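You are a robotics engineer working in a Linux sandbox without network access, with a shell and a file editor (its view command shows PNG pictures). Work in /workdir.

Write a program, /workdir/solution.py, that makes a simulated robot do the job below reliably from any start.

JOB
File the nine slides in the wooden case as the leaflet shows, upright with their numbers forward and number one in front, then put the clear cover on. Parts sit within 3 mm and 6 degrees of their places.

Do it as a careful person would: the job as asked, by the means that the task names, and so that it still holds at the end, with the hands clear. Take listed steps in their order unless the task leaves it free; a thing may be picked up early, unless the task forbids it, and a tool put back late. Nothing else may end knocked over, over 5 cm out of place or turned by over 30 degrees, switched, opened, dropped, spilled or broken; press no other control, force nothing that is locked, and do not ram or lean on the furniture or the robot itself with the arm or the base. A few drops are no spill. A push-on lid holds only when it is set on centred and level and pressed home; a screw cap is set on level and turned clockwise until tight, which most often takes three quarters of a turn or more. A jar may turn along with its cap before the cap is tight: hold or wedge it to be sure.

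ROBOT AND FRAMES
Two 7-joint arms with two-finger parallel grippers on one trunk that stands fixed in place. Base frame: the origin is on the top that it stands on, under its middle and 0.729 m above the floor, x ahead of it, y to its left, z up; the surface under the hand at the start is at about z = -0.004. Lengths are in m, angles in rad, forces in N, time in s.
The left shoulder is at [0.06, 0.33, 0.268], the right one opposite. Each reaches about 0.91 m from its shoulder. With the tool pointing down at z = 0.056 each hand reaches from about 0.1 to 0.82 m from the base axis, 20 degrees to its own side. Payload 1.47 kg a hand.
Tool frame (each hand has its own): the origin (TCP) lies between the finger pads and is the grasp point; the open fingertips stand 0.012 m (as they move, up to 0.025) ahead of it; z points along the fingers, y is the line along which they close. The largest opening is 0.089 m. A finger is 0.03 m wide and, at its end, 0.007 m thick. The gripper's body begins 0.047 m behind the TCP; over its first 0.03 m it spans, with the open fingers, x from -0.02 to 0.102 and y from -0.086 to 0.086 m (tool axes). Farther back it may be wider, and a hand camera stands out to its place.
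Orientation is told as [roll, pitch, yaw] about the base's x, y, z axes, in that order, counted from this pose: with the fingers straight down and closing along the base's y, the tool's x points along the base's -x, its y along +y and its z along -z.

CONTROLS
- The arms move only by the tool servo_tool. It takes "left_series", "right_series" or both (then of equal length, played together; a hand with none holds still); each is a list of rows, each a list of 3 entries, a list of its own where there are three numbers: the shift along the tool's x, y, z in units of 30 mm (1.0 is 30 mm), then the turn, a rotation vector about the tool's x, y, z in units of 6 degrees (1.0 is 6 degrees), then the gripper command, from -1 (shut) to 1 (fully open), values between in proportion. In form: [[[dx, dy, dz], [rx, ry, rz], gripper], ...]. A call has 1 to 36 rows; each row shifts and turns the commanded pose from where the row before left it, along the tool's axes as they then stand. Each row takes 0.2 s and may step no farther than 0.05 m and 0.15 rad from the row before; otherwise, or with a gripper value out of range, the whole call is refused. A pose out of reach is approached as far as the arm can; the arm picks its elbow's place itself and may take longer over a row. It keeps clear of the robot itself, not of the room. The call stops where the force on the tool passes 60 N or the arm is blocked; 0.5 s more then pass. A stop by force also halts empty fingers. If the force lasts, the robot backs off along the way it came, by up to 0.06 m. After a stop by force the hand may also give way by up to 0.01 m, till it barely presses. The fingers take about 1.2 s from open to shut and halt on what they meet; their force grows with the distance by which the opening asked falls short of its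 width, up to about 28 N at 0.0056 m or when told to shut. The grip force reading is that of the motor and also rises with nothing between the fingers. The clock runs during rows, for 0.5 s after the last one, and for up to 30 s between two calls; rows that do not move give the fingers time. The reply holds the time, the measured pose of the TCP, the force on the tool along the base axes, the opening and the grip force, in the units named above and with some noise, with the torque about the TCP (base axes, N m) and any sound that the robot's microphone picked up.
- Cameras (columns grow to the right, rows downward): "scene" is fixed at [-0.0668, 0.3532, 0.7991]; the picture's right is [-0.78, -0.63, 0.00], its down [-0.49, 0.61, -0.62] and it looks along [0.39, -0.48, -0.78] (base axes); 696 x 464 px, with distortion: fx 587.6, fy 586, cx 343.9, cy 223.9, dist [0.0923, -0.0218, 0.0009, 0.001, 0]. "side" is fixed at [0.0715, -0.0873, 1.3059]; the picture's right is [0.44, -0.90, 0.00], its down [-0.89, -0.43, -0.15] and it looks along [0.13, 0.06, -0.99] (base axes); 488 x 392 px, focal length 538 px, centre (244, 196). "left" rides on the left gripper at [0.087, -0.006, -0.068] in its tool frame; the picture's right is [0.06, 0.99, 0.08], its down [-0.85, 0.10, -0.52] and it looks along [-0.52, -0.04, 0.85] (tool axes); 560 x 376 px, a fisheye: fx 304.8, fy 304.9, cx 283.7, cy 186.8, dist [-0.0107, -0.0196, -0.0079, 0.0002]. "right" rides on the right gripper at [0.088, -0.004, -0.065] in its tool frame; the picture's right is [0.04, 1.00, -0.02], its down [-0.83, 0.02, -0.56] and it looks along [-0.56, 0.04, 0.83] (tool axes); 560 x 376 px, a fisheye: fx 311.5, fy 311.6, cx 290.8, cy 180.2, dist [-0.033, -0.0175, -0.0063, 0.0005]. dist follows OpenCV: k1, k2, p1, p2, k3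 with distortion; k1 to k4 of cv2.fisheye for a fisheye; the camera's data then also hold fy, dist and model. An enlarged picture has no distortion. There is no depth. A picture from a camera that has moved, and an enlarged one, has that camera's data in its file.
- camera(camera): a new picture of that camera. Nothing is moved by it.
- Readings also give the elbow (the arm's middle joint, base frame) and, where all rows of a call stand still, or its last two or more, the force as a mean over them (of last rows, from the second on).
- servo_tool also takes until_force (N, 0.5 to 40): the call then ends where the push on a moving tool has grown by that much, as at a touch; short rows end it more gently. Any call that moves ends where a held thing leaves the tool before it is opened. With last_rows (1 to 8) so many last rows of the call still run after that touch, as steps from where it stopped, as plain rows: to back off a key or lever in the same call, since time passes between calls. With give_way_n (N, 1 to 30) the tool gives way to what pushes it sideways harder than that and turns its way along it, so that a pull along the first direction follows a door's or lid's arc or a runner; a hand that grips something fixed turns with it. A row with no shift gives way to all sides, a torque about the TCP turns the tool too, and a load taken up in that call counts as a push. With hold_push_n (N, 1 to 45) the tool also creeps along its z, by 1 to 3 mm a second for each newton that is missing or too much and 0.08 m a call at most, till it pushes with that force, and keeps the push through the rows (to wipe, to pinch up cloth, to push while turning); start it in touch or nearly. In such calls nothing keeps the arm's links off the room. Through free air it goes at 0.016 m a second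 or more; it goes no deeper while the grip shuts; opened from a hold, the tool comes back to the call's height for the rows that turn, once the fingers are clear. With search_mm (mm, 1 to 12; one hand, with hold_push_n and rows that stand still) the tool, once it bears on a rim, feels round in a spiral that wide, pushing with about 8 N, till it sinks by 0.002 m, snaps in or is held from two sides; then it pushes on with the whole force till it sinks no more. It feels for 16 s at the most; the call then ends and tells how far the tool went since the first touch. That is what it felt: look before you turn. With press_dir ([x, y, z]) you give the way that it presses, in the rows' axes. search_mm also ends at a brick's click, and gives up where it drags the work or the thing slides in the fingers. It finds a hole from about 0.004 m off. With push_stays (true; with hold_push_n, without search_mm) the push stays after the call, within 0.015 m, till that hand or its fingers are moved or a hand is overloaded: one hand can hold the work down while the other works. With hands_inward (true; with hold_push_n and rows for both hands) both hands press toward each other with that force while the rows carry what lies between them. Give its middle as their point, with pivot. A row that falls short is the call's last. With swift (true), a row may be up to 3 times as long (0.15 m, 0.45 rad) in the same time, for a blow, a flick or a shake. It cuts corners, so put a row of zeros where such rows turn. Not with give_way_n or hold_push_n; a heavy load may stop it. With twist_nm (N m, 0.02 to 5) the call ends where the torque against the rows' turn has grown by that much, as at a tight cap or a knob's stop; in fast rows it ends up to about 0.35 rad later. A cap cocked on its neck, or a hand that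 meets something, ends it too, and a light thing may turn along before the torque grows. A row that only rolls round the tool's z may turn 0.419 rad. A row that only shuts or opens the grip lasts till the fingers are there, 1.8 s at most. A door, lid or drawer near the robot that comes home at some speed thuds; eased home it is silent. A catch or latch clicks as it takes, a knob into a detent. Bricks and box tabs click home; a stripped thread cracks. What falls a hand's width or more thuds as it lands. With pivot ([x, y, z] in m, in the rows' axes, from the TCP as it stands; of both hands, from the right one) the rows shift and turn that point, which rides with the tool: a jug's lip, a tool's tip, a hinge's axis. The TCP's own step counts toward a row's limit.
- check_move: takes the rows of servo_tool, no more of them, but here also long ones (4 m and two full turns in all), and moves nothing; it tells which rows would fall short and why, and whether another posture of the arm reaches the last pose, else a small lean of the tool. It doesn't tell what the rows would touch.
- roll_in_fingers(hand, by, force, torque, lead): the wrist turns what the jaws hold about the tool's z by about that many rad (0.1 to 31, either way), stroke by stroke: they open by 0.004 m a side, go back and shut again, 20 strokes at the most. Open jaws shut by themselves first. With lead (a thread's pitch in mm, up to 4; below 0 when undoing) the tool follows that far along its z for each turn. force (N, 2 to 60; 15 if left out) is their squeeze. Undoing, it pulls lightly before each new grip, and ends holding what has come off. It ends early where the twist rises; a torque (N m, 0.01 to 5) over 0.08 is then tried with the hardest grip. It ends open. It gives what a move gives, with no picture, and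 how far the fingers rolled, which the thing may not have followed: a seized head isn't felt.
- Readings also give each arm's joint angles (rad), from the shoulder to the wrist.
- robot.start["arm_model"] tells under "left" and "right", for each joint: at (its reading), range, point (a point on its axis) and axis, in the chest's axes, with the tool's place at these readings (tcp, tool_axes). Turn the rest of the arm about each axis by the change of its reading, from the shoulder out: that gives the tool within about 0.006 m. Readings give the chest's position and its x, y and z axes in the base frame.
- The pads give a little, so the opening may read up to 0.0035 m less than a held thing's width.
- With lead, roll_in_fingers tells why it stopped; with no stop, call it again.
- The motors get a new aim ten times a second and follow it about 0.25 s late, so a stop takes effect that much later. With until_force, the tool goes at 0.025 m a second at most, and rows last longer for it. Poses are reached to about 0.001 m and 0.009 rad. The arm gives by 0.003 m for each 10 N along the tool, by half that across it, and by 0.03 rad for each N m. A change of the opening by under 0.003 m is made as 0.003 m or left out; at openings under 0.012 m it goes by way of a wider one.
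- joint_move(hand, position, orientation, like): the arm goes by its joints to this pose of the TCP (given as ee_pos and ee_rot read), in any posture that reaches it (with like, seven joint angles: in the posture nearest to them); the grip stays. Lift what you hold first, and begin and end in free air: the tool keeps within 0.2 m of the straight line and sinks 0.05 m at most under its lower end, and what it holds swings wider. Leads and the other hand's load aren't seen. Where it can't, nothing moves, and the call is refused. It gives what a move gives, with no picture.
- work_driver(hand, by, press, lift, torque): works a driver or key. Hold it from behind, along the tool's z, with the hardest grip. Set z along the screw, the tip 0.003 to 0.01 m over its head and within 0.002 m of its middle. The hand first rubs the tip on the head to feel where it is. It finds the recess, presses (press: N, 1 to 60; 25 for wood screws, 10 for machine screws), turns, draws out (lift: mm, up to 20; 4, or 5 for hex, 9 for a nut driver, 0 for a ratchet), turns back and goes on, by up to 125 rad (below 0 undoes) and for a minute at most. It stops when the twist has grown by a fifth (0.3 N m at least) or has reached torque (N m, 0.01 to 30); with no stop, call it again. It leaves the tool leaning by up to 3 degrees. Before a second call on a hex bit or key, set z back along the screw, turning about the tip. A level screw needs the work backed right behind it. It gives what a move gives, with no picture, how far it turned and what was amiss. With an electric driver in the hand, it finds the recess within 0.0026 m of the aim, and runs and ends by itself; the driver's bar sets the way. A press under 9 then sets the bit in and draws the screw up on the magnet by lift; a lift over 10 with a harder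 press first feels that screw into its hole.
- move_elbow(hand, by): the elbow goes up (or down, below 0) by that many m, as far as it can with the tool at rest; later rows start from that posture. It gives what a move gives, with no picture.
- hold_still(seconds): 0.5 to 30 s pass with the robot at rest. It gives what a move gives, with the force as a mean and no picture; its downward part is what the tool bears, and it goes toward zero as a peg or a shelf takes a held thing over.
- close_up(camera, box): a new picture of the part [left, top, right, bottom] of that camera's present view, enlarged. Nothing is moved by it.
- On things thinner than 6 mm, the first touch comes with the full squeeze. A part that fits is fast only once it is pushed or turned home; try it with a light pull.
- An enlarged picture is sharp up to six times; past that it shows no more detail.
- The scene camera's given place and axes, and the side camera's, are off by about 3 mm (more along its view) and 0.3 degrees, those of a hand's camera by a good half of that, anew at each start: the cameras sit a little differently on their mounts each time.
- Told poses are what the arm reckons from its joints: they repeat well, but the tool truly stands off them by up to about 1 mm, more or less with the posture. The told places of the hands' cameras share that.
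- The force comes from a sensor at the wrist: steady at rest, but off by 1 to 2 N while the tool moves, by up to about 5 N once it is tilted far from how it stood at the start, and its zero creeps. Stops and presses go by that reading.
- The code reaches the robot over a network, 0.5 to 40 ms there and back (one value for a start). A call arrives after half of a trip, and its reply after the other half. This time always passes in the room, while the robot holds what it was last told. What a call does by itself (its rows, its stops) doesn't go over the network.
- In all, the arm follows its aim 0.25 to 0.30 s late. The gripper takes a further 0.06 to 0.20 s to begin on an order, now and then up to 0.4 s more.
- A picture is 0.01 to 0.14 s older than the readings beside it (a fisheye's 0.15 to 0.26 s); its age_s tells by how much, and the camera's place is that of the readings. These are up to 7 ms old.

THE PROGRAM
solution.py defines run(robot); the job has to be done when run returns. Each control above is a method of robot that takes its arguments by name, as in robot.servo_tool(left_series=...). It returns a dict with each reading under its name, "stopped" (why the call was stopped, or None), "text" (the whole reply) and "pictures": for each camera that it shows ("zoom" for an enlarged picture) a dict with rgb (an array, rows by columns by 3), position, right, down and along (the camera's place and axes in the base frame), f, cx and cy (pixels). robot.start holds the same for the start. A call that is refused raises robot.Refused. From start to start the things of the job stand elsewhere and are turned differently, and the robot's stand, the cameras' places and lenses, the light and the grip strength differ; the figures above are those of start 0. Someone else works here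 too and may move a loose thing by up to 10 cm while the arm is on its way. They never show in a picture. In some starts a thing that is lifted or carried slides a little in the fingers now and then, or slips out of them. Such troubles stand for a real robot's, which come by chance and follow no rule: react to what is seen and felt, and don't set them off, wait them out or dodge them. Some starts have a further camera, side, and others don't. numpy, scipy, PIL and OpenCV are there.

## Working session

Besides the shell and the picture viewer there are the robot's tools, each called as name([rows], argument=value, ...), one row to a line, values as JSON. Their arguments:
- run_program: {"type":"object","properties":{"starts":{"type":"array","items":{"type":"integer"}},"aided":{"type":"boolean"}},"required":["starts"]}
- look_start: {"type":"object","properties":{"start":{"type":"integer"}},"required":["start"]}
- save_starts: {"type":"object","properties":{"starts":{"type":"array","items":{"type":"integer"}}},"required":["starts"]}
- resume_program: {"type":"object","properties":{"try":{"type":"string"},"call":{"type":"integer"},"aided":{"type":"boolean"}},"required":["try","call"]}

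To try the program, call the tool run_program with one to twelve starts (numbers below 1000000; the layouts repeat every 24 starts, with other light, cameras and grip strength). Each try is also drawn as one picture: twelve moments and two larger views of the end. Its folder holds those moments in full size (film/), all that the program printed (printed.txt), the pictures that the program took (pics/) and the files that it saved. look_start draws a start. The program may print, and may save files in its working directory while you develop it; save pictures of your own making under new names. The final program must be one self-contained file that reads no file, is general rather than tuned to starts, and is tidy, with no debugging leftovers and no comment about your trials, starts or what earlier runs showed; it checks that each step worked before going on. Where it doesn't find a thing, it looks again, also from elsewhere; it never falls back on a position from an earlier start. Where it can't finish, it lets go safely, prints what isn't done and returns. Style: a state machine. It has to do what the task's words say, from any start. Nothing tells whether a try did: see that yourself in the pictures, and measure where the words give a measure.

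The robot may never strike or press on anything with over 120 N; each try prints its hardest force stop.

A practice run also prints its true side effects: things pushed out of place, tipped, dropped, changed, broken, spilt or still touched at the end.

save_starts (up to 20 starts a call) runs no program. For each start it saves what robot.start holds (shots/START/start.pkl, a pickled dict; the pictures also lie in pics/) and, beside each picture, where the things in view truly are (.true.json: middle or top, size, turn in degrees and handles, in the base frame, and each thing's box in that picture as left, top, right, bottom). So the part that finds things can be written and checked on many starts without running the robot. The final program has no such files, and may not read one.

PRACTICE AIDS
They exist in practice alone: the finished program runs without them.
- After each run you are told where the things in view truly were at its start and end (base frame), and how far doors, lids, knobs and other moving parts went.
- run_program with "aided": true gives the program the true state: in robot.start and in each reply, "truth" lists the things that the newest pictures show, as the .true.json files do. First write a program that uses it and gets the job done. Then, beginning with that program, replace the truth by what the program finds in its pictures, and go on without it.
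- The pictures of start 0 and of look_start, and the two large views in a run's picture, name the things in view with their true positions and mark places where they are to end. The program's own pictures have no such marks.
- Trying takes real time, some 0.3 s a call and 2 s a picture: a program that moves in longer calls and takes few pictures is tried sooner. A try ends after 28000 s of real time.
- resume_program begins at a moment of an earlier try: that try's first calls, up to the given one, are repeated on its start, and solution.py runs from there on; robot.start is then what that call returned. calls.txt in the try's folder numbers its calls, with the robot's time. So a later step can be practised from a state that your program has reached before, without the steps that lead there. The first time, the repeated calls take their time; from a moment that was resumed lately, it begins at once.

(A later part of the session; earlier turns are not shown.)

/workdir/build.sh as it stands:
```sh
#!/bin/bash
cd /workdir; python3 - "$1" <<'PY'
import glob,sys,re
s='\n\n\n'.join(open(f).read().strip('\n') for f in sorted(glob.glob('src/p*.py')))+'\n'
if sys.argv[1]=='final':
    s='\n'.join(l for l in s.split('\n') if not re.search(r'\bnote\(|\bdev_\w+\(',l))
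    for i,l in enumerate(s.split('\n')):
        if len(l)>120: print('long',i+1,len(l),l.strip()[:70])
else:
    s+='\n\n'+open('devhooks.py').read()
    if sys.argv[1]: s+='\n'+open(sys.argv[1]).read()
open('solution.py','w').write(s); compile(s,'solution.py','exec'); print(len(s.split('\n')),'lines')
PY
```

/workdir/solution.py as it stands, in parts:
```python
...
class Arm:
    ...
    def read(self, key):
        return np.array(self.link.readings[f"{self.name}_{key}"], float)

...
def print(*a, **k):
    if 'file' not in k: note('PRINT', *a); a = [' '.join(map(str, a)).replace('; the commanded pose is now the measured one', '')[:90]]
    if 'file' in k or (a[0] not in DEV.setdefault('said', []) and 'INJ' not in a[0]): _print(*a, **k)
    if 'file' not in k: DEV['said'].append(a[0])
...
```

```bash
cd /workdir && ./build.sh final && cp solution.py final_041.py && rm -rf src_041 && cp -r src src_041 && python3 - <<'EOF'
import ast,re
s=open('solution.py').read(); t=ast.parse(s)
names=set()
for n in ast.walk(t):
    if isinstance(n,(ast.FunctionDef,ast.ClassDef)): names.add(n.name)
    if isinstance(n,ast.Import): names|={a.asname or a.name for a in n.names}
    if isinstance(n,ast.ImportFrom): names|={a.asname or a.name for a in n.names}
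    if isinstance(n,ast.Attribute) and isinstance(n.ctx,ast.Store): names.add(n.attr)
for n in t.body:
    if isinstance(n,ast.Assign):
        for x in ast.walk(n.targets[0]):
            if isinstance(x,ast.Name): names.add(x.id)
print('unused',[n for n in names if len(re.findall(r'\b%s\b'%n,s))<2])
for f in ast.walk(t):
    if isinstance(f,ast.FunctionDef):
        st={x.id for x in ast.walk(f) if isinstance(x,ast.Name) and isinstance(x.ctx,ast.Store)}|{a.arg for a in f.args.args}
        ld={x.id for x in ast.walk(f) if isinstance(x,ast.Name) and isinstance(x.ctx,ast.Load)}
        u=st-ld-{'_','self'}
        if u: print(f.name,u)
EOF
grep -n "note\b\|dev_\|DEV\|open(\|truth" solution.py | head; sed -n 1,372p solution.py
```

```text
1883 lines
unused ['__matmul__']
"""Files nine lecture slides in their case, in the leaflet's order, and puts the cover on."""
import contextlib
import copy
import functools
import itertools

import cv2
import numpy as np
from scipy import ndimage
from scipy.optimize import least_squares
from scipy.spatial.transform import Rotation

MM = 1e-3
UP = np.array([0.0, 0.0, 1.0])
TOOL_DOWN = np.diag([-1.0, 1.0, -1.0])


# ---------------------------------------------------------------- geometry

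def vec(*values):
    return np.array(values, float)


def unit(v):
    return v / (np.linalg.norm(v, axis=-1, keepdims=True) + 1e-12)


def wrap(angle):
    return (angle + np.pi) % (2 * np.pi) - np.pi


def turn(rotvec):
    return cv2.Rodrigues(np.asarray(rotvec, float))[0]


def turn_z(angle):
    return turn(UP * angle)


def rotvec_of(matrix):
    return Rotation.from_matrix(matrix).as_rotvec()


def grid(first, second, third):
    return np.stack(np.meshgrid(first, second, third, indexing="ij"), -1).squeeze()


def corners(low, high, margin=0.0):
    return grid(*zip(np.subtract(low, margin), np.add(high, margin))).reshape(-1, 3)


class Pose:
    """Place, axes and scale of a thing."""

    def __init__(self, p, R=np.eye(3), scale=1.0):
        self.p, self.R, self.scale = np.array(p, float), np.array(R, float), scale

    def world(self, points):
        return np.asarray(points, float) @ self.R.T * self.scale + self.p

    def local(self, points):
        return (np.asarray(points, float) - self.p) @ self.R / self.scale

    def __matmul__(self, other):
        return Pose(self.world(other.p), self.R @ other.R, self.scale * other.scale)

    def inverse(self):
        return Pose(self.local(np.zeros(3)), self.R.T, 1 / self.scale)

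    def shifted(self, shift):
        return Pose(self.p + shift, self.R, self.scale)

    def at_height(self, z):
        return self.shifted(UP * (z - self.p[2]))

    def turned(self, rotvec):
        return Pose(self.p, self.R @ turn(rotvec), self.scale)

    def toward(self, other, share):
        return Pose(self.p + share * (other.p - self.p), turn(share * rotvec_of(other.R @ self.R.T)) @ self.R)

    def rigid(self):
        return Pose(self.p, self.R)

    def near(self, other, distance, angle=np.inf):
        return np.linalg.norm(self.p - other.p) < distance and np.linalg.norm(rotvec_of(self.R.T @ other.R)) < angle

    def nudged(self, step):
        """The pose after a shift, a turn (both in its own axes) and a change of scale."""
        return Pose(self.p + self.R @ step[:3], self.R @ turn(step[3:6]), self.scale * (1 + step[6]))

    @property
    def yaw(self):
        return np.arctan2(self.R[1, 0], self.R[0, 0])


def tool_axes(yaw, pitch=0.0):
    return turn_z(yaw) @ turn([0, pitch, 0]) @ TOOL_DOWN


def lean_of(tool):
    return np.arccos(np.clip(-tool.R[2, 2], -1, 1))


def yaw_of(tool):
    """The tool's turn about the vertical once its lean is taken out."""
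    level = turn(-unit(np.cross(-UP, tool.R[:, 2])) * lean_of(tool)) @ tool.R @ TOOL_DOWN
    return np.arctan2(level[1, 0], level[0, 0])


class Box:
    def __init__(self, pose, low, high):
        self.pose, self.low, self.high = pose, np.array(low, float), np.array(high, float)

    def hides(self, points, eye):
        start = self.pose.local(points)
        way = self.pose.local(eye) - start + 1e-12
        a, b = (self.low - start) / way, (self.high - start) / way
        enter, leave = np.minimum(a, b).max(-1), np.maximum(a, b).min(-1)
        return (enter < leave) & (leave > 0) & (enter < 1)

    def points(self, spacing):
        lines = [np.linspace(a, b, 2 + int((b - a) / spacing)) for a, b in zip(self.low, self.high)]
        return self.pose.world(grid(*lines).reshape(-1, 3))

    def distance(self, points):
        q = self.pose.local(points)
        out = np.maximum(self.low - q, q - self.high)
        return (np.linalg.norm(np.maximum(out, 0), axis=-1) + np.minimum(out.max(-1), 0)) * self.pose.scale


# ---------------------------------------------------------------- pictures

def fingertip(opening):
    """How far the fingertips stand ahead of the TCP at this opening."""
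    return np.sqrt(0.055 ** 2 - (opening / 2 - 0.009) ** 2) - 0.030


def finger_boxes(tool, opening, margin=0.0):
    """Pad, bracket and links of both fingers."""
    tip, half = fingertip(opening), opening / 2
    parts = [(vec(-0.015, half, tip - 0.04), vec(0.015, half + 0.007, tip)),
             (vec(-0.01, half, tip - 0.04), vec(0.01, half + 0.014, tip - 0.0065)),
             (vec(-0.016, half, -0.05), vec(0.016, half + 0.018, tip - 0.035)),
             (vec(-0.016, half, -0.07), vec(0.016, half + 0.045, tip - 0.046))]
    return [Box(tool.turned(UP * side), low - margin, high + margin) for low, high in parts for side in (0, np.pi)]


def hand_boxes(tool, opening):
    """Fingers, body and camera."""
    return finger_boxes(tool, opening) + [Box(tool, [-0.04, -0.055, -0.27], [0.04, 0.055, -0.055]),
                                          Box(tool, [0, -0.035, -0.12], [0.105, 0.035, -0.045])]


@functools.cache
def hand_points(opening):
    boxes = hand_boxes(Pose(np.zeros(3)), opening)
    return np.vstack([box.points(3 * MM if index < 4 else 12 * MM) for index, box in enumerate(boxes)])


def clearance(tool, opening, obstacles):
    points = tool.world(hand_points(opening))
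    return min((box.distance(points).min() for box in obstacles), default=1.0)


class Lens:
    def __init__(self, picture):
        self.focal = vec(picture["f"], picture.get("fy", picture["f"]))
        self.centre = vec(picture["cx"], picture["cy"]) - 0.5
        self.size = np.array(picture["rgb"].shape[1::-1])
        self.model, self.dist = picture.get("model"), picture.get("dist")

    def pixels(self, q):
        """Pixels of points given in the camera's frame."""
        r = np.hypot(q[..., 0], q[..., 1]) + 1e-12
        if self.model == "fisheye":
            t = np.arctan2(r, q[..., 2])
            t = t * np.polyval([*self.dist[::-1], 1], np.minimum(t * t, 1.5))
        else:
            t = r / np.maximum(q[..., 2], 1e-6)
            if self.dist is not None:
                t = t * np.polyval([self.dist[1], self.dist[0], 1], np.minimum(t * t, 1.5))
        return q[..., :2] * (t / r)[..., None] * self.focal + self.centre


def camera_pose(picture):
    u, _, v = np.linalg.svd(np.array([picture["right"], picture["down"], picture["along"]], float).T)
    return Pose(picture["position"], u @ v)


class View:
    """A picture with its camera's pose and the robot's parts that block it."""

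    def __init__(self, picture, correction=Pose(np.zeros(3)), blocks=()):
        self.lens = Lens(picture)
        self.told = camera_pose(picture)
        self.pose = self.told @ correction
        self.image = cv2.GaussianBlur(np.asarray(picture["rgb"], np.float32) / 255, (0, 0), 0.6)
        self.blocks = list(blocks)

    @property
    def eye(self):
        return self.pose.p

    def project(self, points):
        return self.lens.pixels(self.pose.local(points))

    def at(self, pixels):
        grid = np.clip(pixels, -9, 9999).astype(np.float32).reshape(len(pixels), -1, 2)
        colours = cv2.remap(self.image, grid, None, cv2.INTER_LINEAR, borderMode=cv2.BORDER_REPLICATE)
        return colours.reshape(*pixels.shape[:-1], 3)

    def colours(self, points):
        return self.at(self.project(points))

    def sees(self, points, blocks=()):
        pixels = self.project(points)
        seen = ((pixels > 2) & (pixels < self.lens.size - 3)).all(-1)
        for box in (*self.blocks, *blocks):
            seen &= ~box.hides(points, self.eye)
        return seen


# ---------------------------------------------------------------- fitting outlines to pictures
# An outline is an array with one row for each sample: its point, its tangent, its outward
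# direction (all in the thing's own frame) and the kind of contrast expected there.

ANY, FAINT, WOOD, DARK = range(4)


def edge(a, b, outward, kind, spacing):
    count = max(2, int(np.linalg.norm(b - a) / spacing))
    points = a + (np.arange(count)[:, None] + 0.5) / count * (b - a)
    return np.hstack([points, np.tile(np.r_[unit(b - a), outward, kind], (count, 1))])


def box_outline(low, high, eye, kind, spacing, radius=0.0):
    """The silhouette of a box with rounded edges as it is seen from eye."""
    bounds, rows = {-1: low + radius, 1: high - radius}, [np.zeros((0, 10))]
    for k in range(3):
        i, j = (k + 1) % 3, (k + 2) % 3
        for si in (-1, 1):
            for sj in (-1, 1):
                a = bounds[-1].copy()
                a[i], a[j] = bounds[si][i], bounds[sj][j]
                if (si * (eye - a)[i] > 0) != (sj * (eye - a)[j] > 0):
                    b = a.copy()
                    b[k] = bounds[1][k]
                    outward = unit(np.cross(b - a, eye - a))
                    outward *= np.sign(si * outward[i] + sj * outward[j])
                    rows.append(edge(a + radius * outward, b + radius * outward, outward, kind, spacing))
    return np.vstack(rows)


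class Trace:
    """The contrast that one view shows across each visible sample of an outline."""

    def __init__(self, view, pose, outline, offsets, blocks=()):
        rows = outline(pose.local(view.eye))
        self.view, self.offsets, self.total = view, offsets, len(rows)
        rows = rows[view.sees(pose.world(rows[:, :3]), blocks)]
        self.points, self.tangents, self.kinds = rows[:, :3], rows[:, 3:6], rows[:, 9].astype(int)
        self.pixels, along, out = (view.project(pose.world(self.points + 1e-4 * way))
                                   for way in (0, rows[:, 3:6], rows[:, 6:9]))
        tangent = unit(along - self.pixels)
        self.normals = tangent[:, ::-1] * [1, -1]
        self.normals *= np.sign(((out - self.pixels) * self.normals).sum(1))[:, None]
        self.density = view.lens.focal[0] / view.pose.local(pose.world(self.points))[:, 2]
        self.strength = np.zeros((len(rows), len(offsets)))
        if len(rows):
            centres = self.pixels[:, None] + (self.density[:, None] * offsets)[..., None] * self.normals[:, None]
            gap = (np.maximum(0.9, 0.6 * self.density * (offsets[1] - offsets[0]))[:, None] * self.normals)[:, None]
            run = (np.clip(0.5 * MM * self.density, 0.7, 3)[:, None] * tangent)[:, None]
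            inner, outer = (sum(view.at(centres + side * gap + k * run) for k in (-1, 0, 1)) / 3 for side in (-1, 1))
            step = inner - outer
            size = np.linalg.norm(step, axis=-1)
            contrast = np.choose(self.kinds[:, None],
                                 [size, 2 * size, 1.5 * (step[..., 0] - step[..., 2]), -1.7 * step.mean(-1)])
            self.strength = np.maximum(contrast, 0) / (0.5 + (inner + outer).mean(-1) / 2)

    def moves(self, pose, camera=None):
        """How far each sample moves across its edge (m) when the thing, or the camera, has this pose."""
        pixels = self.view.lens.pixels((camera or self.view.pose).local(pose.world(self.points)))
        return ((pixels - self.pixels) * self.normals).sum(1) / self.density

    def peaks(self, expected, radius):
        """Offset and weight of the best edge near the expected offset of each sample."""
        s = self.strength
        is_peak = (s[:, 1:-1] >= s[:, :-2]) & (s[:, 1:-1] > s[:, 2:])
        near = np.exp(-0.5 * ((self.offsets[1:-1] - expected[:, None]) / radius) ** 2)
        best = np.argmax(is_peak * s[:, 1:-1] * near, axis=1) + 1
        index = np.arange(len(s))
        before, peak, after = s[index, best - 1], s[index, best], s[index, best + 1]
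        fraction = np.clip(0.5 * (before - after) / (before - 2 * peak + after - 1e-9), -0.5, 0.5)
        weight = peak ** 2 / (peak ** 2 + 0.07 ** 2) * is_peak[index, best - 1]
        return self.offsets[best] + fraction * (self.offsets[1] - self.offsets[0]), weight


class Fit:
    """The pose near a guess at which an outline agrees best with the views.

    spread gives how far the guess may be off: shifts, turns (in the thing's axes) and scale.
    support is the share of the visible outline that lies on an edge, seen the share visible."""

    def __init__(self, guess, outline, views, spread, blocks=(), reach=None):
        spread = np.array(spread, float)
        self.pose, self.traces, self.support, self.supports, self.seen = guess, [], 0.0, [0.0], 0.0
        reach = reach or spread[:3].max() + 1.5 * MM
        total = np.zeros(7)
        for search, span in ((True, reach), (False, 1.5 * MM)):
            offsets = np.linspace(-span, span, 2 * int(np.clip(span / (0.15 * MM), 12, 40)) + 1)
            traces = [Trace(view, self.pose, outline, offsets, blocks) for view in views]
            self.traces = [trace for trace in traces if len(trace.points) >= 8]
            if not self.traces:
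                return
            slopes = [np.array([t.moves(self.pose.nudged(1e-3 * step)) * 1e3 for step in np.diag(spread)]).T
                      for t in self.traces]
            x = self.search(np.vstack(slopes), offsets) if search else np.zeros(7)
            x = self.refine(x, slopes, total, max(0.35 * MM, 1.5 * (offsets[1] - offsets[0])))
            self.pose, total = self.pose.nudged(x * spread), total + x
        self.seen = sum(len(t.points) for t in self.traces) / sum(t.total for t in self.traces)

    def support_of(self, chosen):
        """The support among the samples that chosen(trace) picks."""
        return float(np.concatenate([np.zeros(1)] + [t.weight[chosen(t)] for t in self.traces]).mean())

    def weakest(self, *axes):
        """The least support among the edges that run along each of these axes."""
        return min(self.support_of(lambda trace: np.abs(trace.tangents[:, axis]) > 0.7) for axis in axes)

    def shows(self, support, each_way):
        """Whether the outline has this support in all, and each_way along two directions at least."""
        return self.support > support and sorted(self.weakest(axis) for axis in range(3))[1] > each_way

    def search(self, slopes, offsets):
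        strength = np.vstack([trace.strength for trace in self.traces])
        merit, step = strength / (strength + 0.15), offsets[1] - offsets[0]
        random, best = np.random.default_rng(0), np.zeros((1, 7))
        rows = np.arange(len(merit))
        for width, count in ((1.0, 1500), (0.35, 800), (0.12, 500), (0.04, 300)):
            tried = best[random.integers(len(best), size=count)] + random.uniform(-width, width, (count, 7))
            tried = np.vstack([best, np.clip(tried, -1.2, 1.2)])
            slack = max(0.5, 0.1 * width * len(offsets) / 2)
            soft = ndimage.gaussian_filter1d(ndimage.maximum_filter1d(merit, 1 + 2 * int(slack / 2)), slack)
            soft[:, [0, -1]] = 0
            bins = np.clip(np.rint((tried @ slopes.T - offsets[0]) / step), 0, len(offsets) - 1).astype(int)
            score = soft[rows, bins].mean(1) - 0.004 * (tried ** 2).sum(1)
            best = tried[np.argsort(-score)[:25]]
        return best[0]

    def refine(self, x, slopes, total, radius):
        for factor in (1.6, 1.3, 1, 1):
            normal, right, agreed = np.eye(7) * 4, -(total + x) * 4, []
            for trace, slope in zip(self.traces, slopes):
                near = factor * max(radius, 0.8 / trace.density.mean())
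                offset, weight = trace.peaks(slope @ x, near)
                error = offset - slope @ x
                agreed.append(weight * np.exp(-0.5 * (error / near) ** 2))
                weighted = slope.T * agreed[-1] / near ** 2
                normal, right = normal + weighted @ slope, right + weighted @ error
                trace.found, trace.weight = offset, agreed[-1]
            x = x + np.linalg.solve(normal, right)
        self.supports = [float(weights.mean()) for weights in agreed]
        self.support = float(np.concatenate(agreed).mean())
        return x


# ---------------------------------------------------------------- the things of the job
# Sizes are nominal; the common scale of the set is measured on the case.
# Board: origin in the middle of its top. Case: origin under the middle. Their x runs from front to back.
# Cover: origin at the foot of its knob.
# Slide: origin in the middle, z up, the number on the face toward -x.
```

```bash
cd /workdir && sed -n 373,862p solution.py | cut -c1-130
```

```text
NUMBERS, BLANK = range(1, 10), 0
PITCH, FLOOR, SHOULDER, RIM = 18 * MM, 11.4 * MM, 26 * MM, 35.3 * MM
BOARD = vec(-102.5, -250, -5) * MM, vec(102.5, 250, 0) * MM
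HOLDERS = [(vec(x - 8.5, y - 18, 0) * MM, vec(x + 8.5, y + 18, 11) * MM)
           for x in (-70, 0, 70) for y in (-201, 131, 214)]
CASE_BOX = vec(-99, -46, 0) * MM, vec(99, 46, 35.3) * MM
PLINTH = vec(-97.9, -45.4, 0) * MM, vec(97.9, 45.4, 6) * MM
CASE_BODY = vec(-90.7, -35.7, 6) * MM, vec(90.7, 35.7, 26) * MM
CASE_WALLS = [(vec(-86, 20.8, 0) * MM, vec(86, 31, 35.3) * MM), (vec(81.4, -31, 0) * MM, vec(86, 31, 35.3) * MM)]
RIB = vec(-6, 20.8, 0) * MM, vec(6, 31, 32) * MM
NAME_PLATE = vec(-92, -21, 5) * MM, vec(-90, 21, 27) * MM
PAPER = vec(81, 20) * MM
SLIDE = vec(1.5, 25, 25) * MM
LEANING = vec(2.4, 26, 25) * MM
SLOT_PLAY = 0.5 * MM, 1 * MM, 3 * MM, 0.03, 0.04, 0.02, 0
WINDOW = vec(0, -17.5, -14.5) * MM, vec(0, 17.5, 8.5) * MM
LABEL_HEIGHT, LABEL_TYPE_SIZE = 16.3 * MM, 1.54
COVER_BODY = vec(-89, -34, -43) * MM, vec(89, 34, 0) * MM
COVER_BOX = vec(-89, -34, -43) * MM, vec(89, 34, 10.8) * MM
COVER_WALL = 3 * MM
KNOB = vec(-20, -8, -0.5) * MM, vec(20, 8, 10.8) * MM

# The digits 1 to 9 as printed on the case's floor: 28 rows of 24 dots, 0.25 mm each.
DOT = 0.25 * MM
GLYPHS = [np.unpackbits(np.frombuffer(bytes.fromhex(text), np.uint8)).reshape(28, 24).astype(np.float32) for text in (
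    "00000000fc0003fc0007fc000ffc001f7c001c7c00107c00007c00007c00007c00007c00007c00007c00"
    "007c00007c00007c00007c00007c00007c00007c0000fe001ffff01ffff01ffff01fffe0000000000000",
    "00000001ff0007ff8007ffc00fefe01f83e01f03e00e01e00003e00003e00007e00007c0000fc0003f80"
    "007f0000fe0001f80003f00007e0000fc0000f80001f80001ffff01ffff01ffff01fffe0000000000000",
    "00000000ff0003ffc007ffe00fffe00f83e00f01f00f01f00001f00001e00003e0003fc0007f00007f00"
    "007fc00007e00001f00001f00001f01f01f01f81f00fc3f00fffe007ffe003ff80007e00000000000000",
    "000000001f80001f80003f80003f80007f8000ff8000f78001e78003c78003c7800787800f07800f0780"
    "1e07801c07803c07c07ffff07ffff87ffff87ffff8000fc0000780000780000780000780000000000000",
    "0000000fffe00fffe00fffe00fffc00f80000f00000f00000f00000f00000fff801fffc01fffe01fcfe0"
    "0f03f00001f00001f00001f00001f00001f01f01f01f83e00fffe00fffc007ff8001fe00000000000000",
    "000000007f0001ff8003ffc003ffe007c3e00781c00f80000f80000f00000f0e001f3f801fffc01fffe0"
    "1fc3f01f81f01f01f00f00f00f00f00f81f00f81f007c3f007ffe003ffc001ff80007f00000000000000",
    "0000000000003fffe03fffe03fffe01fffe00003e00003c00007c0000f80000f00001f00001e00003e00"
    "007c00007c0000f80000f80000f80001f00001f00001f00003f00003e00003e00003e00003e000000000",
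    "00000000000000fe0003ff8007ffc007e7e00f83f00f81f00f81f00f81f00f81f00783e007e7c003ff80"
    "01ff8007ffc00fc3e00f81f01f01f01f00f01f00f01f01f00f81f00fc3f007ffe003ffc000ff00000000",
    "000000000000007e0003ff8007ffc00fffc00fc7e00f83e01f81f01f01f01f01f01f01f01f81f00f83f0"
    "0fe7f007fff003fff001f9f00001f00001f00001e00f03e00f83e00fffc007ff8003ff0001fe00000000",
)]


def slot_x(number):
    return (number - 5) * PITCH


def slot_pose(case, number):
    return case @ Pose([slot_x(number), 0, FLOOR + SLIDE[2]])


def case_walls(case):
    return [Box(case.turned(UP * side), *wall) for side in (0, np.pi) for wall in CASE_WALLS]


def case_ribs(case):
    """The cores of the ribs between the slots."""
    return [Box(case.turned(UP * side) @ Pose([slot_x(number + 0.5), 0, 0]), *RIB)
            for side in (0, np.pi) for number in range(10)]


def slide_box(pose, margin=0.0):
    return Box(pose, -SLIDE - margin, SLIDE + margin)


def ground_box(level):
    return Box(Pose(UP * level), [-2, -2, -2], [2, 2, 0])


def surroundings(board, foot):
    """Generous bounds of the leaflet, which leans away from its foot, and of the stack of trays beside it."""
    back, side, _ = BOARD[1] * board.scale
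    leaflet = foot @ Pose([-0.016, 0, 0], turn([0, 0.6, 0]))
    trays = board.rigid() @ Pose([back + 0.045, 0.015 - side, 0])
    return [Box(leaflet, [0, -0.3, -0.05], [0.3, 0.23, 0.32]), Box(trays, [0, -0.4, -0.05], [0.3, 0, 0.28])]


def floor_digit_outline(number):
    ink = cv2.GaussianBlur(cv2.resize(np.pad(GLYPHS[number - 1], 2), None, fx=4, fy=4), (0, 0), 2.5)
    contours, _ = cv2.findContours((ink > 0.45).astype(np.uint8), cv2.RETR_LIST, cv2.CHAIN_APPROX_NONE)
    column, row = np.vstack(contours)[::18, 0].T
    by_row, by_column = np.gradient(ink)
    flat = np.zeros(len(row))
    outward = unit(np.c_[by_row[row, column], by_column[row, column], flat])
    points = np.c_[slot_x(number) - 5.4 * MM + (63.5 - row) * DOT / 4, (55.5 - column) * DOT / 4, flat + FLOOR]
    return np.c_[points, np.cross(UP, outward), outward, flat + DARK]


def floor_outline():
    rows = [floor_digit_outline(number) for number in NUMBERS]
    for side in (-1, 1):
        x, y = side * PAPER
        rows.append(edge(vec(-0.96 * x, y, FLOOR), vec(0.96 * x, y, FLOOR), vec(0, -side, 0), DARK, 3 * MM))
        rows.append(edge(vec(x, -0.9 * y, FLOOR), vec(x, 0.9 * y, FLOOR), vec(-side, 0, 0), WOOD, 3 * MM))
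    return np.vstack(rows)


FLOOR_OUTLINE = floor_outline()


def case_blocks(case, filed):
    return case_walls(case) + [slide_box(slot_pose(case, number), 0.5 * MM) for number in filed]


def case_outline(filed):
    """Plinth, wooden body, and as much of the printed floor as lies outside the filed slides' shade."""
    origin, floor = Pose(np.zeros(3)), FLOOR_OUTLINE
    blocks = case_blocks(origin, filed)
    for number in filed:
        floor = floor[np.abs(floor[:, 0] - slot_x(number)) > 0.7 * PITCH]

    def outline(eye):
        plinth = box_outline(*PLINTH, eye, DARK, 4 * MM)
        plinth = plinth[~Box(origin, *CASE_BODY).hides(plinth[:, :3], eye)]
        body = box_outline(*CASE_BODY, eye, WOOD, 3 * MM)
        body = body[Box(origin, *NAME_PLATE).distance(body[:, :3]) > 0]
        rows = np.vstack([plinth, body, floor])
        return rows[~np.any([block.hides(rows[:, :3], eye) for block in blocks], axis=0)]
    return outline


def board_outline(eye):
    return np.vstack([box_outline(*box, eye, ANY, 4 * MM) for box in (BOARD, *HOLDERS)])


def slide_rim(eye):
    return box_outline(-SLIDE, SLIDE, eye, ANY, 1.5 * MM, radius=1.15 * MM)


def slide_outline(eye):
    rows = [slide_rim(eye)]
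    if abs(unit(eye)[0]) > 0.2:
        face = vec(np.sign(eye[0]) * SLIDE[0], 0, 0)
        rows.append(box_outline(WINDOW[0] + face, WINDOW[1] + face, 100 * face, ANY, 2.5 * MM))
    return np.vstack(rows)


def knob_outline(eye):
    return box_outline(*KNOB, eye, DARK, 1.2 * MM, radius=1.5 * MM)


def cover_outline(eye):
    return np.vstack([knob_outline(eye), box_outline(*COVER_BODY, eye, FAINT, 4 * MM)])


def has_plain_frame(pose, views, blocks):
    """Whether the colour seldom breaks on the way round a slide's frame, which tells it from a chance pattern."""
    breaks, size = [np.zeros(10)], vec(0, 21, 21) * MM
    for view in views:
        way = unit(pose.local(view.eye))
        face = vec(np.sign(way[0]) * SLIDE[0], 0, 0)
        rows = box_outline(face - size, face + size, 100 * face, ANY, 2 * MM)
        off_label = (rows[:, 2] < 20 * MM) | (np.abs(rows[:, 1]) > 11 * MM)
        rows = rows[off_label & view.sees(pose.world(rows[:, :3]), blocks)]
        if abs(way[0]) > 0.25 and len(rows):
            a, b = (view.colours(pose.world(rows[:, :3] + step * rows[:, 3:6])) for step in (-MM, MM))
            breaks.append(np.linalg.norm(a - b, axis=-1) > 0.1 * (0.5 + a.mean(-1)))
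    return np.concatenate(breaks).mean() < 0.18


def read_label(pose, view, blocks=()):
    """The number on the face that the view shows, BLANK for a plain face, None if it cannot be told."""
    way = unit(pose.local(view.eye))
    if abs(way[0]) < 0.15:
        return None
    side, step, middle = np.sign(way[0]), DOT * LABEL_TYPE_SIZE / 2, np.s_[16:-16, 22:-22]
    points = pose.world(grid([side * SLIDE[0]], side * np.arange(-35.5, 36) * step,
                             LABEL_HEIGHT - np.arange(-45.5, 46) * step))
    light = view.colours(points).mean(-1) + 0.05
    ink = 1 - light / ndimage.grey_closing(light, 27)
    if ink[middle].std() < 0.07:
        return BLANK if view.sees(points[middle], blocks).mean() > 0.8 else None
    types = [cv2.GaussianBlur(cv2.resize(glyph.T, None, fx=2, fy=2), (0, 0), 1.3) for glyph in GLYPHS]
    scores = [cv2.matchTemplate(ink, digit, cv2.TM_CCOEFF_NORMED).max() for digit in types]
    return int(np.argmax(scores)) + 1 if max(scores) > 0.75 else None


# ---------------------------------------------------------------- finding things

class Plan:
    """A level grid on which views are laid out and searched."""

    def __init__(self, centre, half, step):
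        self.step = step
        self.xs, self.ys = (np.arange(c - h, c + h, step) for c, h in zip(centre, half))

    def points(self, z):
        return grid(self.xs, self.ys, [z])

    def picture(self, view, z):
        points = self.points(z)
        seen = cv2.resize(view.sees(points[::4, ::4]).astype(np.float32), points.shape[1::-1])
        return view.colours(points), (seen > 0.99).astype(np.float32)

    def mean(self, image, yaw, *rectangles):
        """Weighted means of the image over rectangles (x, y, half x, half y, weight) turned by yaw."""
        extent = int(max(np.hypot(abs(x) + a, abs(y) + b) for x, y, a, b, _ in rectangles) / self.step) + 1
        span = np.arange(-extent, extent + 1) * self.step
        local, kernel = grid(span, span, [0]) @ turn_z(yaw), 0
        for x, y, a, b, weight in rectangles:
            inside = np.clip((vec(a, b) - np.abs(local[..., :2] - [x, y])) / self.step + 0.5, 0, 1).prod(-1)
            kernel = kernel + weight * inside / inside.sum()
        return cv2.filter2D(image.astype(np.float32), -1, kernel.astype(np.float32), borderType=cv2.BORDER_CONSTANT)

    def best(self, score_at, yaws, count, apart, z):
        """The places and yaws with the highest scores."""
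        top, top_yaw = np.full((len(self.xs), len(self.ys)), -np.inf), np.zeros((len(self.xs), len(self.ys)))
        for yaw in yaws:
            score = score_at(yaw)
            top, top_yaw = np.maximum(top, score), np.where(score > top, yaw, top_yaw)
        rows, columns = np.nonzero(top == ndimage.maximum_filter(top, 1 + 2 * int(apart / self.step)))
        order = np.argsort(-top[rows, columns])[:count]
        return [(vec(self.xs[i], self.ys[j], z), top_yaw[i, j]) for i, j in zip(rows[order], columns[order])]


def edge_map(picture, seen):
    """A function that gives, for a direction, how clearly each cell lies on an edge across it."""
    brightness = 0.5 + picture.mean(-1, keepdims=True)
    along_x, along_y = (slope * 2 / brightness for slope in np.gradient(picture, axis=(0, 1)))
    xx, xy, yy = (along_x ** 2).sum(-1), (along_x * along_y).sum(-1), (along_y ** 2).sum(-1)

    def across(yaw):
        c, s = np.cos(yaw), np.sin(yaw)
        power = np.maximum(c * c * xx + 2 * c * s * xy + s * s * yy, 0)
        return seen * power / (power + 4 * np.maximum(xx + yy - power, 0) + 0.09 ** 2)
    return across


def best_fit(fits):
    return max(fits, key=lambda fit: fit.support, default=None)


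def distinct(fits, apart):
    kept = []
    for fit in sorted(fits, key=lambda fit: -fit.support):
        if all(np.linalg.norm(fit.pose.p - other.pose.p) > apart for other in kept):
            kept.append(fit)
    return kept


def case_candidates(view, centre, half, scale):
    """Places where a wooden box stands on a dark plinth."""
    plan, slopes = Plan(centre, np.add(half, 0.1), 2 * MM), []
    darkness, warmth = (-0.6, -0.6, -0.6), (1.5, 0, -1.5)
    for z, weights in ((0.002, darkness), (CASE_BODY[0][2], warmth), (CASE_BODY[1][2], warmth)):
        picture, seen = plan.picture(view, centre[2] + z)
        slopes.append(np.stack(np.gradient(picture @ weights), -1) * (seen / (0.5 + picture.mean(-1)))[..., None])
    to_eye = (view.eye - plan.points(0))[..., :2]
    within = (np.abs(plan.points(0) - centre)[..., :2] < half).all(-1)

    def clear(drop):
        return cv2.dilate(np.maximum(drop, 0) / (np.abs(drop) + 0.06), np.ones((3, 3)))

    def score_at(yaw):
        sides = []
        for quarter in range(4):
            way, axis = yaw + quarter * np.pi / 2, quarter % 2
            outward = turn_z(way)[:2, 0]
            dark, near, far = (clear(-slope @ outward) for slope in slopes)
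            wood = np.where(to_eye @ outward > 0, near, far)
            parts = (dark, PLINTH[1] * scale, 0.5), (wood, CASE_BODY[1] * scale, 1)
            sides.append(sum(plan.mean(image, way, (size[axis], 0, MM, 0.9 * size[1 - axis], weight))
                             for image, size, weight in parts))
        return np.sqrt(np.maximum(sides, 0)).sum(0) * within
    guesses = plan.best(score_at, np.radians(np.arange(-90, 90, 3)), 4, 0.015, centre[2])
    return [Pose(p, turn_z(yaw), scale) for p, yaw in guesses]


def fit_case(guesses, view, filed):
    """The best fit of the case near any of these rough guesses."""
    spread = 0.009, 0.005, 0, 0, 0, 0.05, 0.03
    return best_fit(Fit(guess @ Pose(np.zeros(3), scale=scale), case_outline(filed), [view], spread)
                    for guess in guesses for scale in (0.95, 1, 1.05))


def find_board(view, case):
    """The board on which the case stands, with its x pointing away from the robot."""
    plan, (length, width, _) = Plan(case.p, (0.26, 0.42), 3 * MM), BOARD[1] * case.scale
    across = edge_map(*plan.picture(view, case.p[2]))
    near = (np.abs(plan.points(0) - case.p)[..., :2] < 0.12).all(-1)

    def score_at(yaw):
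        ways = yaw + np.arange(4) * np.pi / 2
        sides = [plan.mean(across(way), way, (distance, 0, 2 * MM, extent, 1))
                 for way, (distance, extent) in zip(ways, 2 * [(length, width), (width, length)])]
        return np.sqrt(np.maximum(sides, 0) + 0.1).sum(0) * near
    (p, yaw), = plan.best(score_at, np.radians(np.arange(-30, 31, 1.0)), 1, 0.01, case.p[2])
    return Pose(p, turn_z(yaw), case.scale)


def find_leaflet(view, board):
    """The leaflet's foot: the line behind the board at which the coloured table meets white paper."""
    beside = grid([-3 * MM, 3 * MM], np.linspace(-0.14, 0.12, 60), [BOARD[0][2]])

    def merit(foot):
        points = foot.world(beside)
        colours = view.colours(points)
        table, paper = colours.min(-1) / (colours.max(-1) + 0.05)
        return ((paper - table) * view.sees(points).all(0)).mean() - 0.3 * board.local(foot.p)[0]
    return max((board.rigid() @ Pose([BOARD[1][0] * board.scale + gap, 0, 0], turn_z(yaw))
                for gap in np.arange(24, 100, 2) * MM for yaw in np.radians(np.arange(-9, 10))), key=merit)


def find_standing_slides(views, centre, half, level, scale):
    """Upright slides: a top edge and two sides that show in all views alike."""
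    plan, (thick, wide, high) = Plan(centre, (half, half), 1 * MM), SLIDE * scale
    tops, posts, seen_by = [], 0, 0
    for view in views:
        picture, seen = plan.picture(view, level + 2 * high - 0.4 * MM)
        tops.append(edge_map(picture, seen))
        seen_by = seen_by + seen
        beside = unit(np.cross(UP, plan.points(0) - view.eye)) * MM
        for z in np.linspace(0.5, 1.8, 5) * high + level:
            a, b = view.colours(plan.points(z) + beside), view.colours(plan.points(z) - beside)
            power = ((a - b) ** 2).sum(-1) / (0.5 + a.mean(-1)) ** 2
            posts = posts + seen * power / (power + 0.09 ** 2) / 5
    posts = ndimage.maximum_filter(posts, 3)

    def score_at(yaw):
        score = plan.mean(posts, yaw, (0, wide, MM, MM, 0.4), (0, -wide, MM, MM, 0.4))
        facing = [(plan.points(0) - view.eye) @ turn_z(yaw)[:, 0] > 0 for view in views]
        edges = [top(yaw) for top in tops]
        for side in (-1, 1):
            image, x = sum(e * (f == (side > 0)) for e, f in zip(edges, facing)), side * thick
            score = score + plan.mean(image, yaw, (x, 0, 0.7 * MM, 0.9 * wide, 1),
                                      (x, 1.35 * wide, 0.7 * MM, 0.2 * wide, -0.3),
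                                      (x, -1.35 * wide, 0.7 * MM, 0.2 * wide, -0.3))
        return score / np.maximum(seen_by, 2.4)
    guesses = plan.best(score_at, np.radians(np.arange(-90, 90, 4)), 24, 6 * MM, level + high)
    fits = [Fit(Pose(p, turn_z(yaw), scale), slide_outline, views, [0.002, 0.005, 0.002, 0, 0.02, 0.06, 0], reach=0.004)
            for p, yaw in guesses]
    return distinct([fit for fit in fits if len(fit.traces) > 1], 12 * MM)


def plain_quadrangles(plan, view, z):
    """The corners, on the plan, of four-cornered patches of one colour and of about a slide's size."""
    picture, seen = plan.picture(view, z)
    change = np.linalg.norm(np.concatenate(np.gradient(picture, axis=(0, 1)), -1), axis=-1) / (0.5 + picture.mean(-1))
    found = []
    for limit in (0.012, 0.02, 0.035, 0.06, 0.1):
        plain = cv2.morphologyEx(((change < limit) * seen).astype(np.uint8), cv2.MORPH_OPEN, np.ones((2, 2)))
        for contour in cv2.findContours(plain, cv2.RETR_LIST, cv2.CHAIN_APPROX_SIMPLE)[0]:
            hull = cv2.convexHull(contour).astype(np.float32)
            area = cv2.contourArea(hull)
            if len(hull) < 4 or not 3e-4 < area * plan.step ** 2 < 4e-3:
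                continue
            quadrangle = cv2.approxPolyN(hull, 4, ensure_convex=True).reshape(-1, 2)
            if len(quadrangle) == 4 and area > 0.88 * cv2.contourArea(quadrangle):
                points = np.c_[quadrangle[:, ::-1] * plan.step + [plan.xs[0], plan.ys[0]], np.full(4, z)]
                if all(np.linalg.norm(points[:, None] - other, axis=-1).min(1).max() > 4 * MM for other in found):
                    found.append(points)
    return found


def rough_support(pose, views, shifts):
    """How clearly a slide's rim shows in all views, for each shift of the pose."""
    run = np.linspace(-0.8, 0.8, 6) * SLIDE[1]
    ends = vec(-1, 1) * SLIDE[1]
    rim = np.vstack([grid([0], run, ends).reshape(-1, 3), grid([0], ends, run).reshape(-1, 3)])
    total = 0
    for view in views:
        inner, outer = (view.colours(pose.world(rim * size) + shifts[:, None]) for size in (0.86, 1.16))
        contrast = np.linalg.norm(inner - outer, axis=-1)
        uneven = np.linalg.norm(inner - np.median(inner, axis=1, keepdims=True), axis=-1)
        total = total + (contrast / (contrast + 2 * uneven + 0.08)).mean(1)
    return total / len(views)


def fit_any_way_up(guess, views, spread, blocks=()):
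    """A slide near the guess. Its window lies off the middle and tells which edge is the top."""
    return best_fit(Fit(guess.turned([quarter * np.pi / 2, 0, 0]), slide_outline, views, spread, blocks)
                    for quarter in range(4))


def find_fallen_slides(views, centre, half, level, scale, blocks):
    """Slides that lie or lean in any way, by their plain square frames."""
    plan, guesses = Plan(centre, (half, half), 0.6 * MM), []
    square = np.array([[-1.0, 1, 0], [1, 1, 0], [1, -1, 0], [-1, -1, 0]]) * SLIDE[1] * scale
    for view in views:
        for points in plain_quadrangles(plan, view, level):
            rays = (points - view.eye) @ TOOL_DOWN
            _, spins, places, _ = cv2.solvePnPGeneric(square, rays[:, :2] / rays[:, 2:], np.eye(3), None,
                                                      flags=cv2.SOLVEPNP_IPPE)
            for spin, place in zip(spins, places):
                pose = Pose(view.eye, TOOL_DOWN) @ Pose(place.ravel(), turn(spin), scale).turned([0, np.pi / 2, 0])
                if abs(pose.p[2] - level - 0.02) < 0.08:
                    ray = pose.p - view.eye
                    shifts = (level + np.arange(-0.006, 0.075, 0.0015) - pose.p[2])[:, None] * ray / ray[2]
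                    support = rough_support(pose, views, shifts)
                    guesses.append((support.max(), pose.shifted(shifts[support.argmax()])))
    guesses.sort(key=lambda guess: -guess[0])
    fits = [Fit(pose, slide_rim, views, [0.004, 0.004, 0.004, 0.08, 0.2, 0.2, 0], blocks) for _, pose in guesses[:40]]
    fits = distinct([fit for fit in fits if len(fit.traces) > 1 and fit.support > 0.4], 12 * MM)
    return [fit_any_way_up(fit.pose, views, [0.002, 0.002, 0.002, 0.04, 0.08, 0.08, 0], blocks) for fit in fits]


def solid_ones(fits, solids):
    """The fitted slides that cut neither into the solids nor into a slide that fits better."""
    kept, solids = [], list(solids)
    for fit in distinct(fits, 8 * MM):
        sheet = Box(fit.pose, -SLIDE * [0, 0.9, 0.9], SLIDE * [0, 0.9, 0.9]).points(1 * MM)
        if all(solid.distance(sheet).min() > -1 * MM for solid in solids):
            kept.append(fit)
            solids.append(slide_box(fit.pose))
    return kept


def knob_candidates(views, plan, z, scale, count):
    """Level poses of the cover at which the top of its dark knob may lie at this height."""
    laid = [plan.picture(view, z) for view in views]
    light = np.log(np.max([picture.max(-1) * seen for picture, seen in laid], axis=0) + 0.1)
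    light[sum(seen for _, seen in laid) < min(2, len(views))] = np.median(light)
    x, y, top = KNOB[1] * scale
    sides = [side for k in (-1, 1) for side in ((0, k * (y + 5 * MM), x, 3 * MM), (k * (x + 5 * MM), 0, 3 * MM, y))]

    def score_at(yaw):
        return np.min([plan.mean(light, yaw, (0, 0, x - MM, y - MM, -1), (*side, 1)) for side in sides], axis=0)
    guesses = plan.best(score_at, np.radians(np.arange(-90, 90, 7.5)), count, 0.015, z - top)
    return [Pose(p, turn_z(yaw), scale) for p, yaw in guesses]


def rolled_cover(pose, degrees):
    """The cover rolled about the length of its knob."""
    to_middle = Pose(UP * KNOB[1][2] / 2)
    return (pose @ to_middle).turned([np.radians(degrees), 0, 0]) @ to_middle.inverse()


def has_plain_knob(fit):
    return len(fit.traces) > 1 and fit.support > 0.35 and fit.support_of(lambda trace: trace.kinds == DARK) > 0.6


def find_standing_cover(views, centre, half, level, scale):
    plan, height = Plan(centre, (half, half), 1.5 * MM), np.ptp(COVER_BOX, axis=0)[2] * scale
    fits = [Fit(guess, cover_outline, views, [0.004, 0.003, 0.005, 0, 0, 0.12, 0])
            for guess in knob_candidates(views, plan, level + height, scale, 5)]
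    return best_fit(filter(has_plain_knob, fits))


def find_fallen_cover(views, centre, half, level, scale, case):
    """The cover as it leans on something, lies on its side or, with its knob dim beneath it, on its back."""
    plan, full_case = Plan(centre, (half, half), 1.5 * MM), Box(case, -vec(*PAPER, 0), vec(*PAPER, 2 * SLIDE[2]))
    knobs = [Fit(guess, knob_outline, views, [0.004, 0.004, 0.007, 0.4, 0.3, 0.12, 0])
             for z in np.arange(0.033, 0.125, 0.012) for guess in knob_candidates(views, plan, level + z, scale, 4)
             if full_case.distance(guess.p) > 5 * MM]
    guesses = [rolled_cover(knob.pose, roll) for knob in distinct(knobs, 0.02)[:3] for roll in range(-105, 106, 15)]
    fits = [Fit(guess, cover_outline, views, [0.003, 0.004, 0.004, 0.17, 0.12, 0.07, 0], reach=0.01)
            for guess in guesses]
    fits = [fit for fit in fits if has_plain_knob(fit)]
    for view in views:
        knobs = [guess for guess in knob_candidates([view], plan, level + 0.014, scale, 40)
                 if Box(case, *CASE_BOX).distance(guess.p) > 0.015 and all(one.sees(guess.p) for one in views)]
        upturned = [Fit(rolled_cover(knob, roll), cover_outline, views, [0.004, 0.004, 0.004, 0.12, 0.08, 0.1, 0],
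                        reach=0.012) for knob in knobs[:5] for roll in (155, 170, 190, 205)]
        fits += [fit for fit in upturned if fit.seen > 0.8 and fit.shows(0.33, 0.29)]
    solids = full_case, ground_box(level - 0.012)
    return best_fit(fit for fit in fits if fit.seen > 0.5 and all(
        solid.distance(fit.pose.world(corners(*COVER_BODY))).min() > 0 for solid in solids))


def calibrate_camera(case, fits, with_scale):
    """The case's pose and the error of the camera's mount that explain the fits from all sides."""
    traces = [fit.traces[0] for fit in fits]
    free = vec(1, 1, 1, 0, 0, 1, with_scale)

    def residuals(x):
        pose, mount, wobble = case.nudged(x[:7] * free), np.r_[x[7:13], 0], x[13:].reshape(-1, 3)
        errors = [(t.moves(pose, t.view.told.nudged(mount).shifted(w)) - t.found) * np.sqrt(t.weight) / (0.5 * MM)
                  for t, w in zip(traces, wobble)]
        return np.concatenate([*errors, x[:7] / 0.1, x[7:10] / (2 * MM), x[10:13] / 0.003, x[13:] / (0.2 * MM)])
    x = least_squares(residuals, np.zeros(13 + 3 * len(traces)), x_scale=MM, max_nfev=15).x
    return case.nudged(x[:7] * free), Pose(np.zeros(3)).nudged(np.r_[x[7:13], 0]), np.abs(x[13:]).max()


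# ---------------------------------------------------------------- arms

class Trouble(Exception):
    """A step did not work."""


class Refusal(Trouble):
    """The robot would not do it."""


class Link:
    """The robot and its newest readings."""
```

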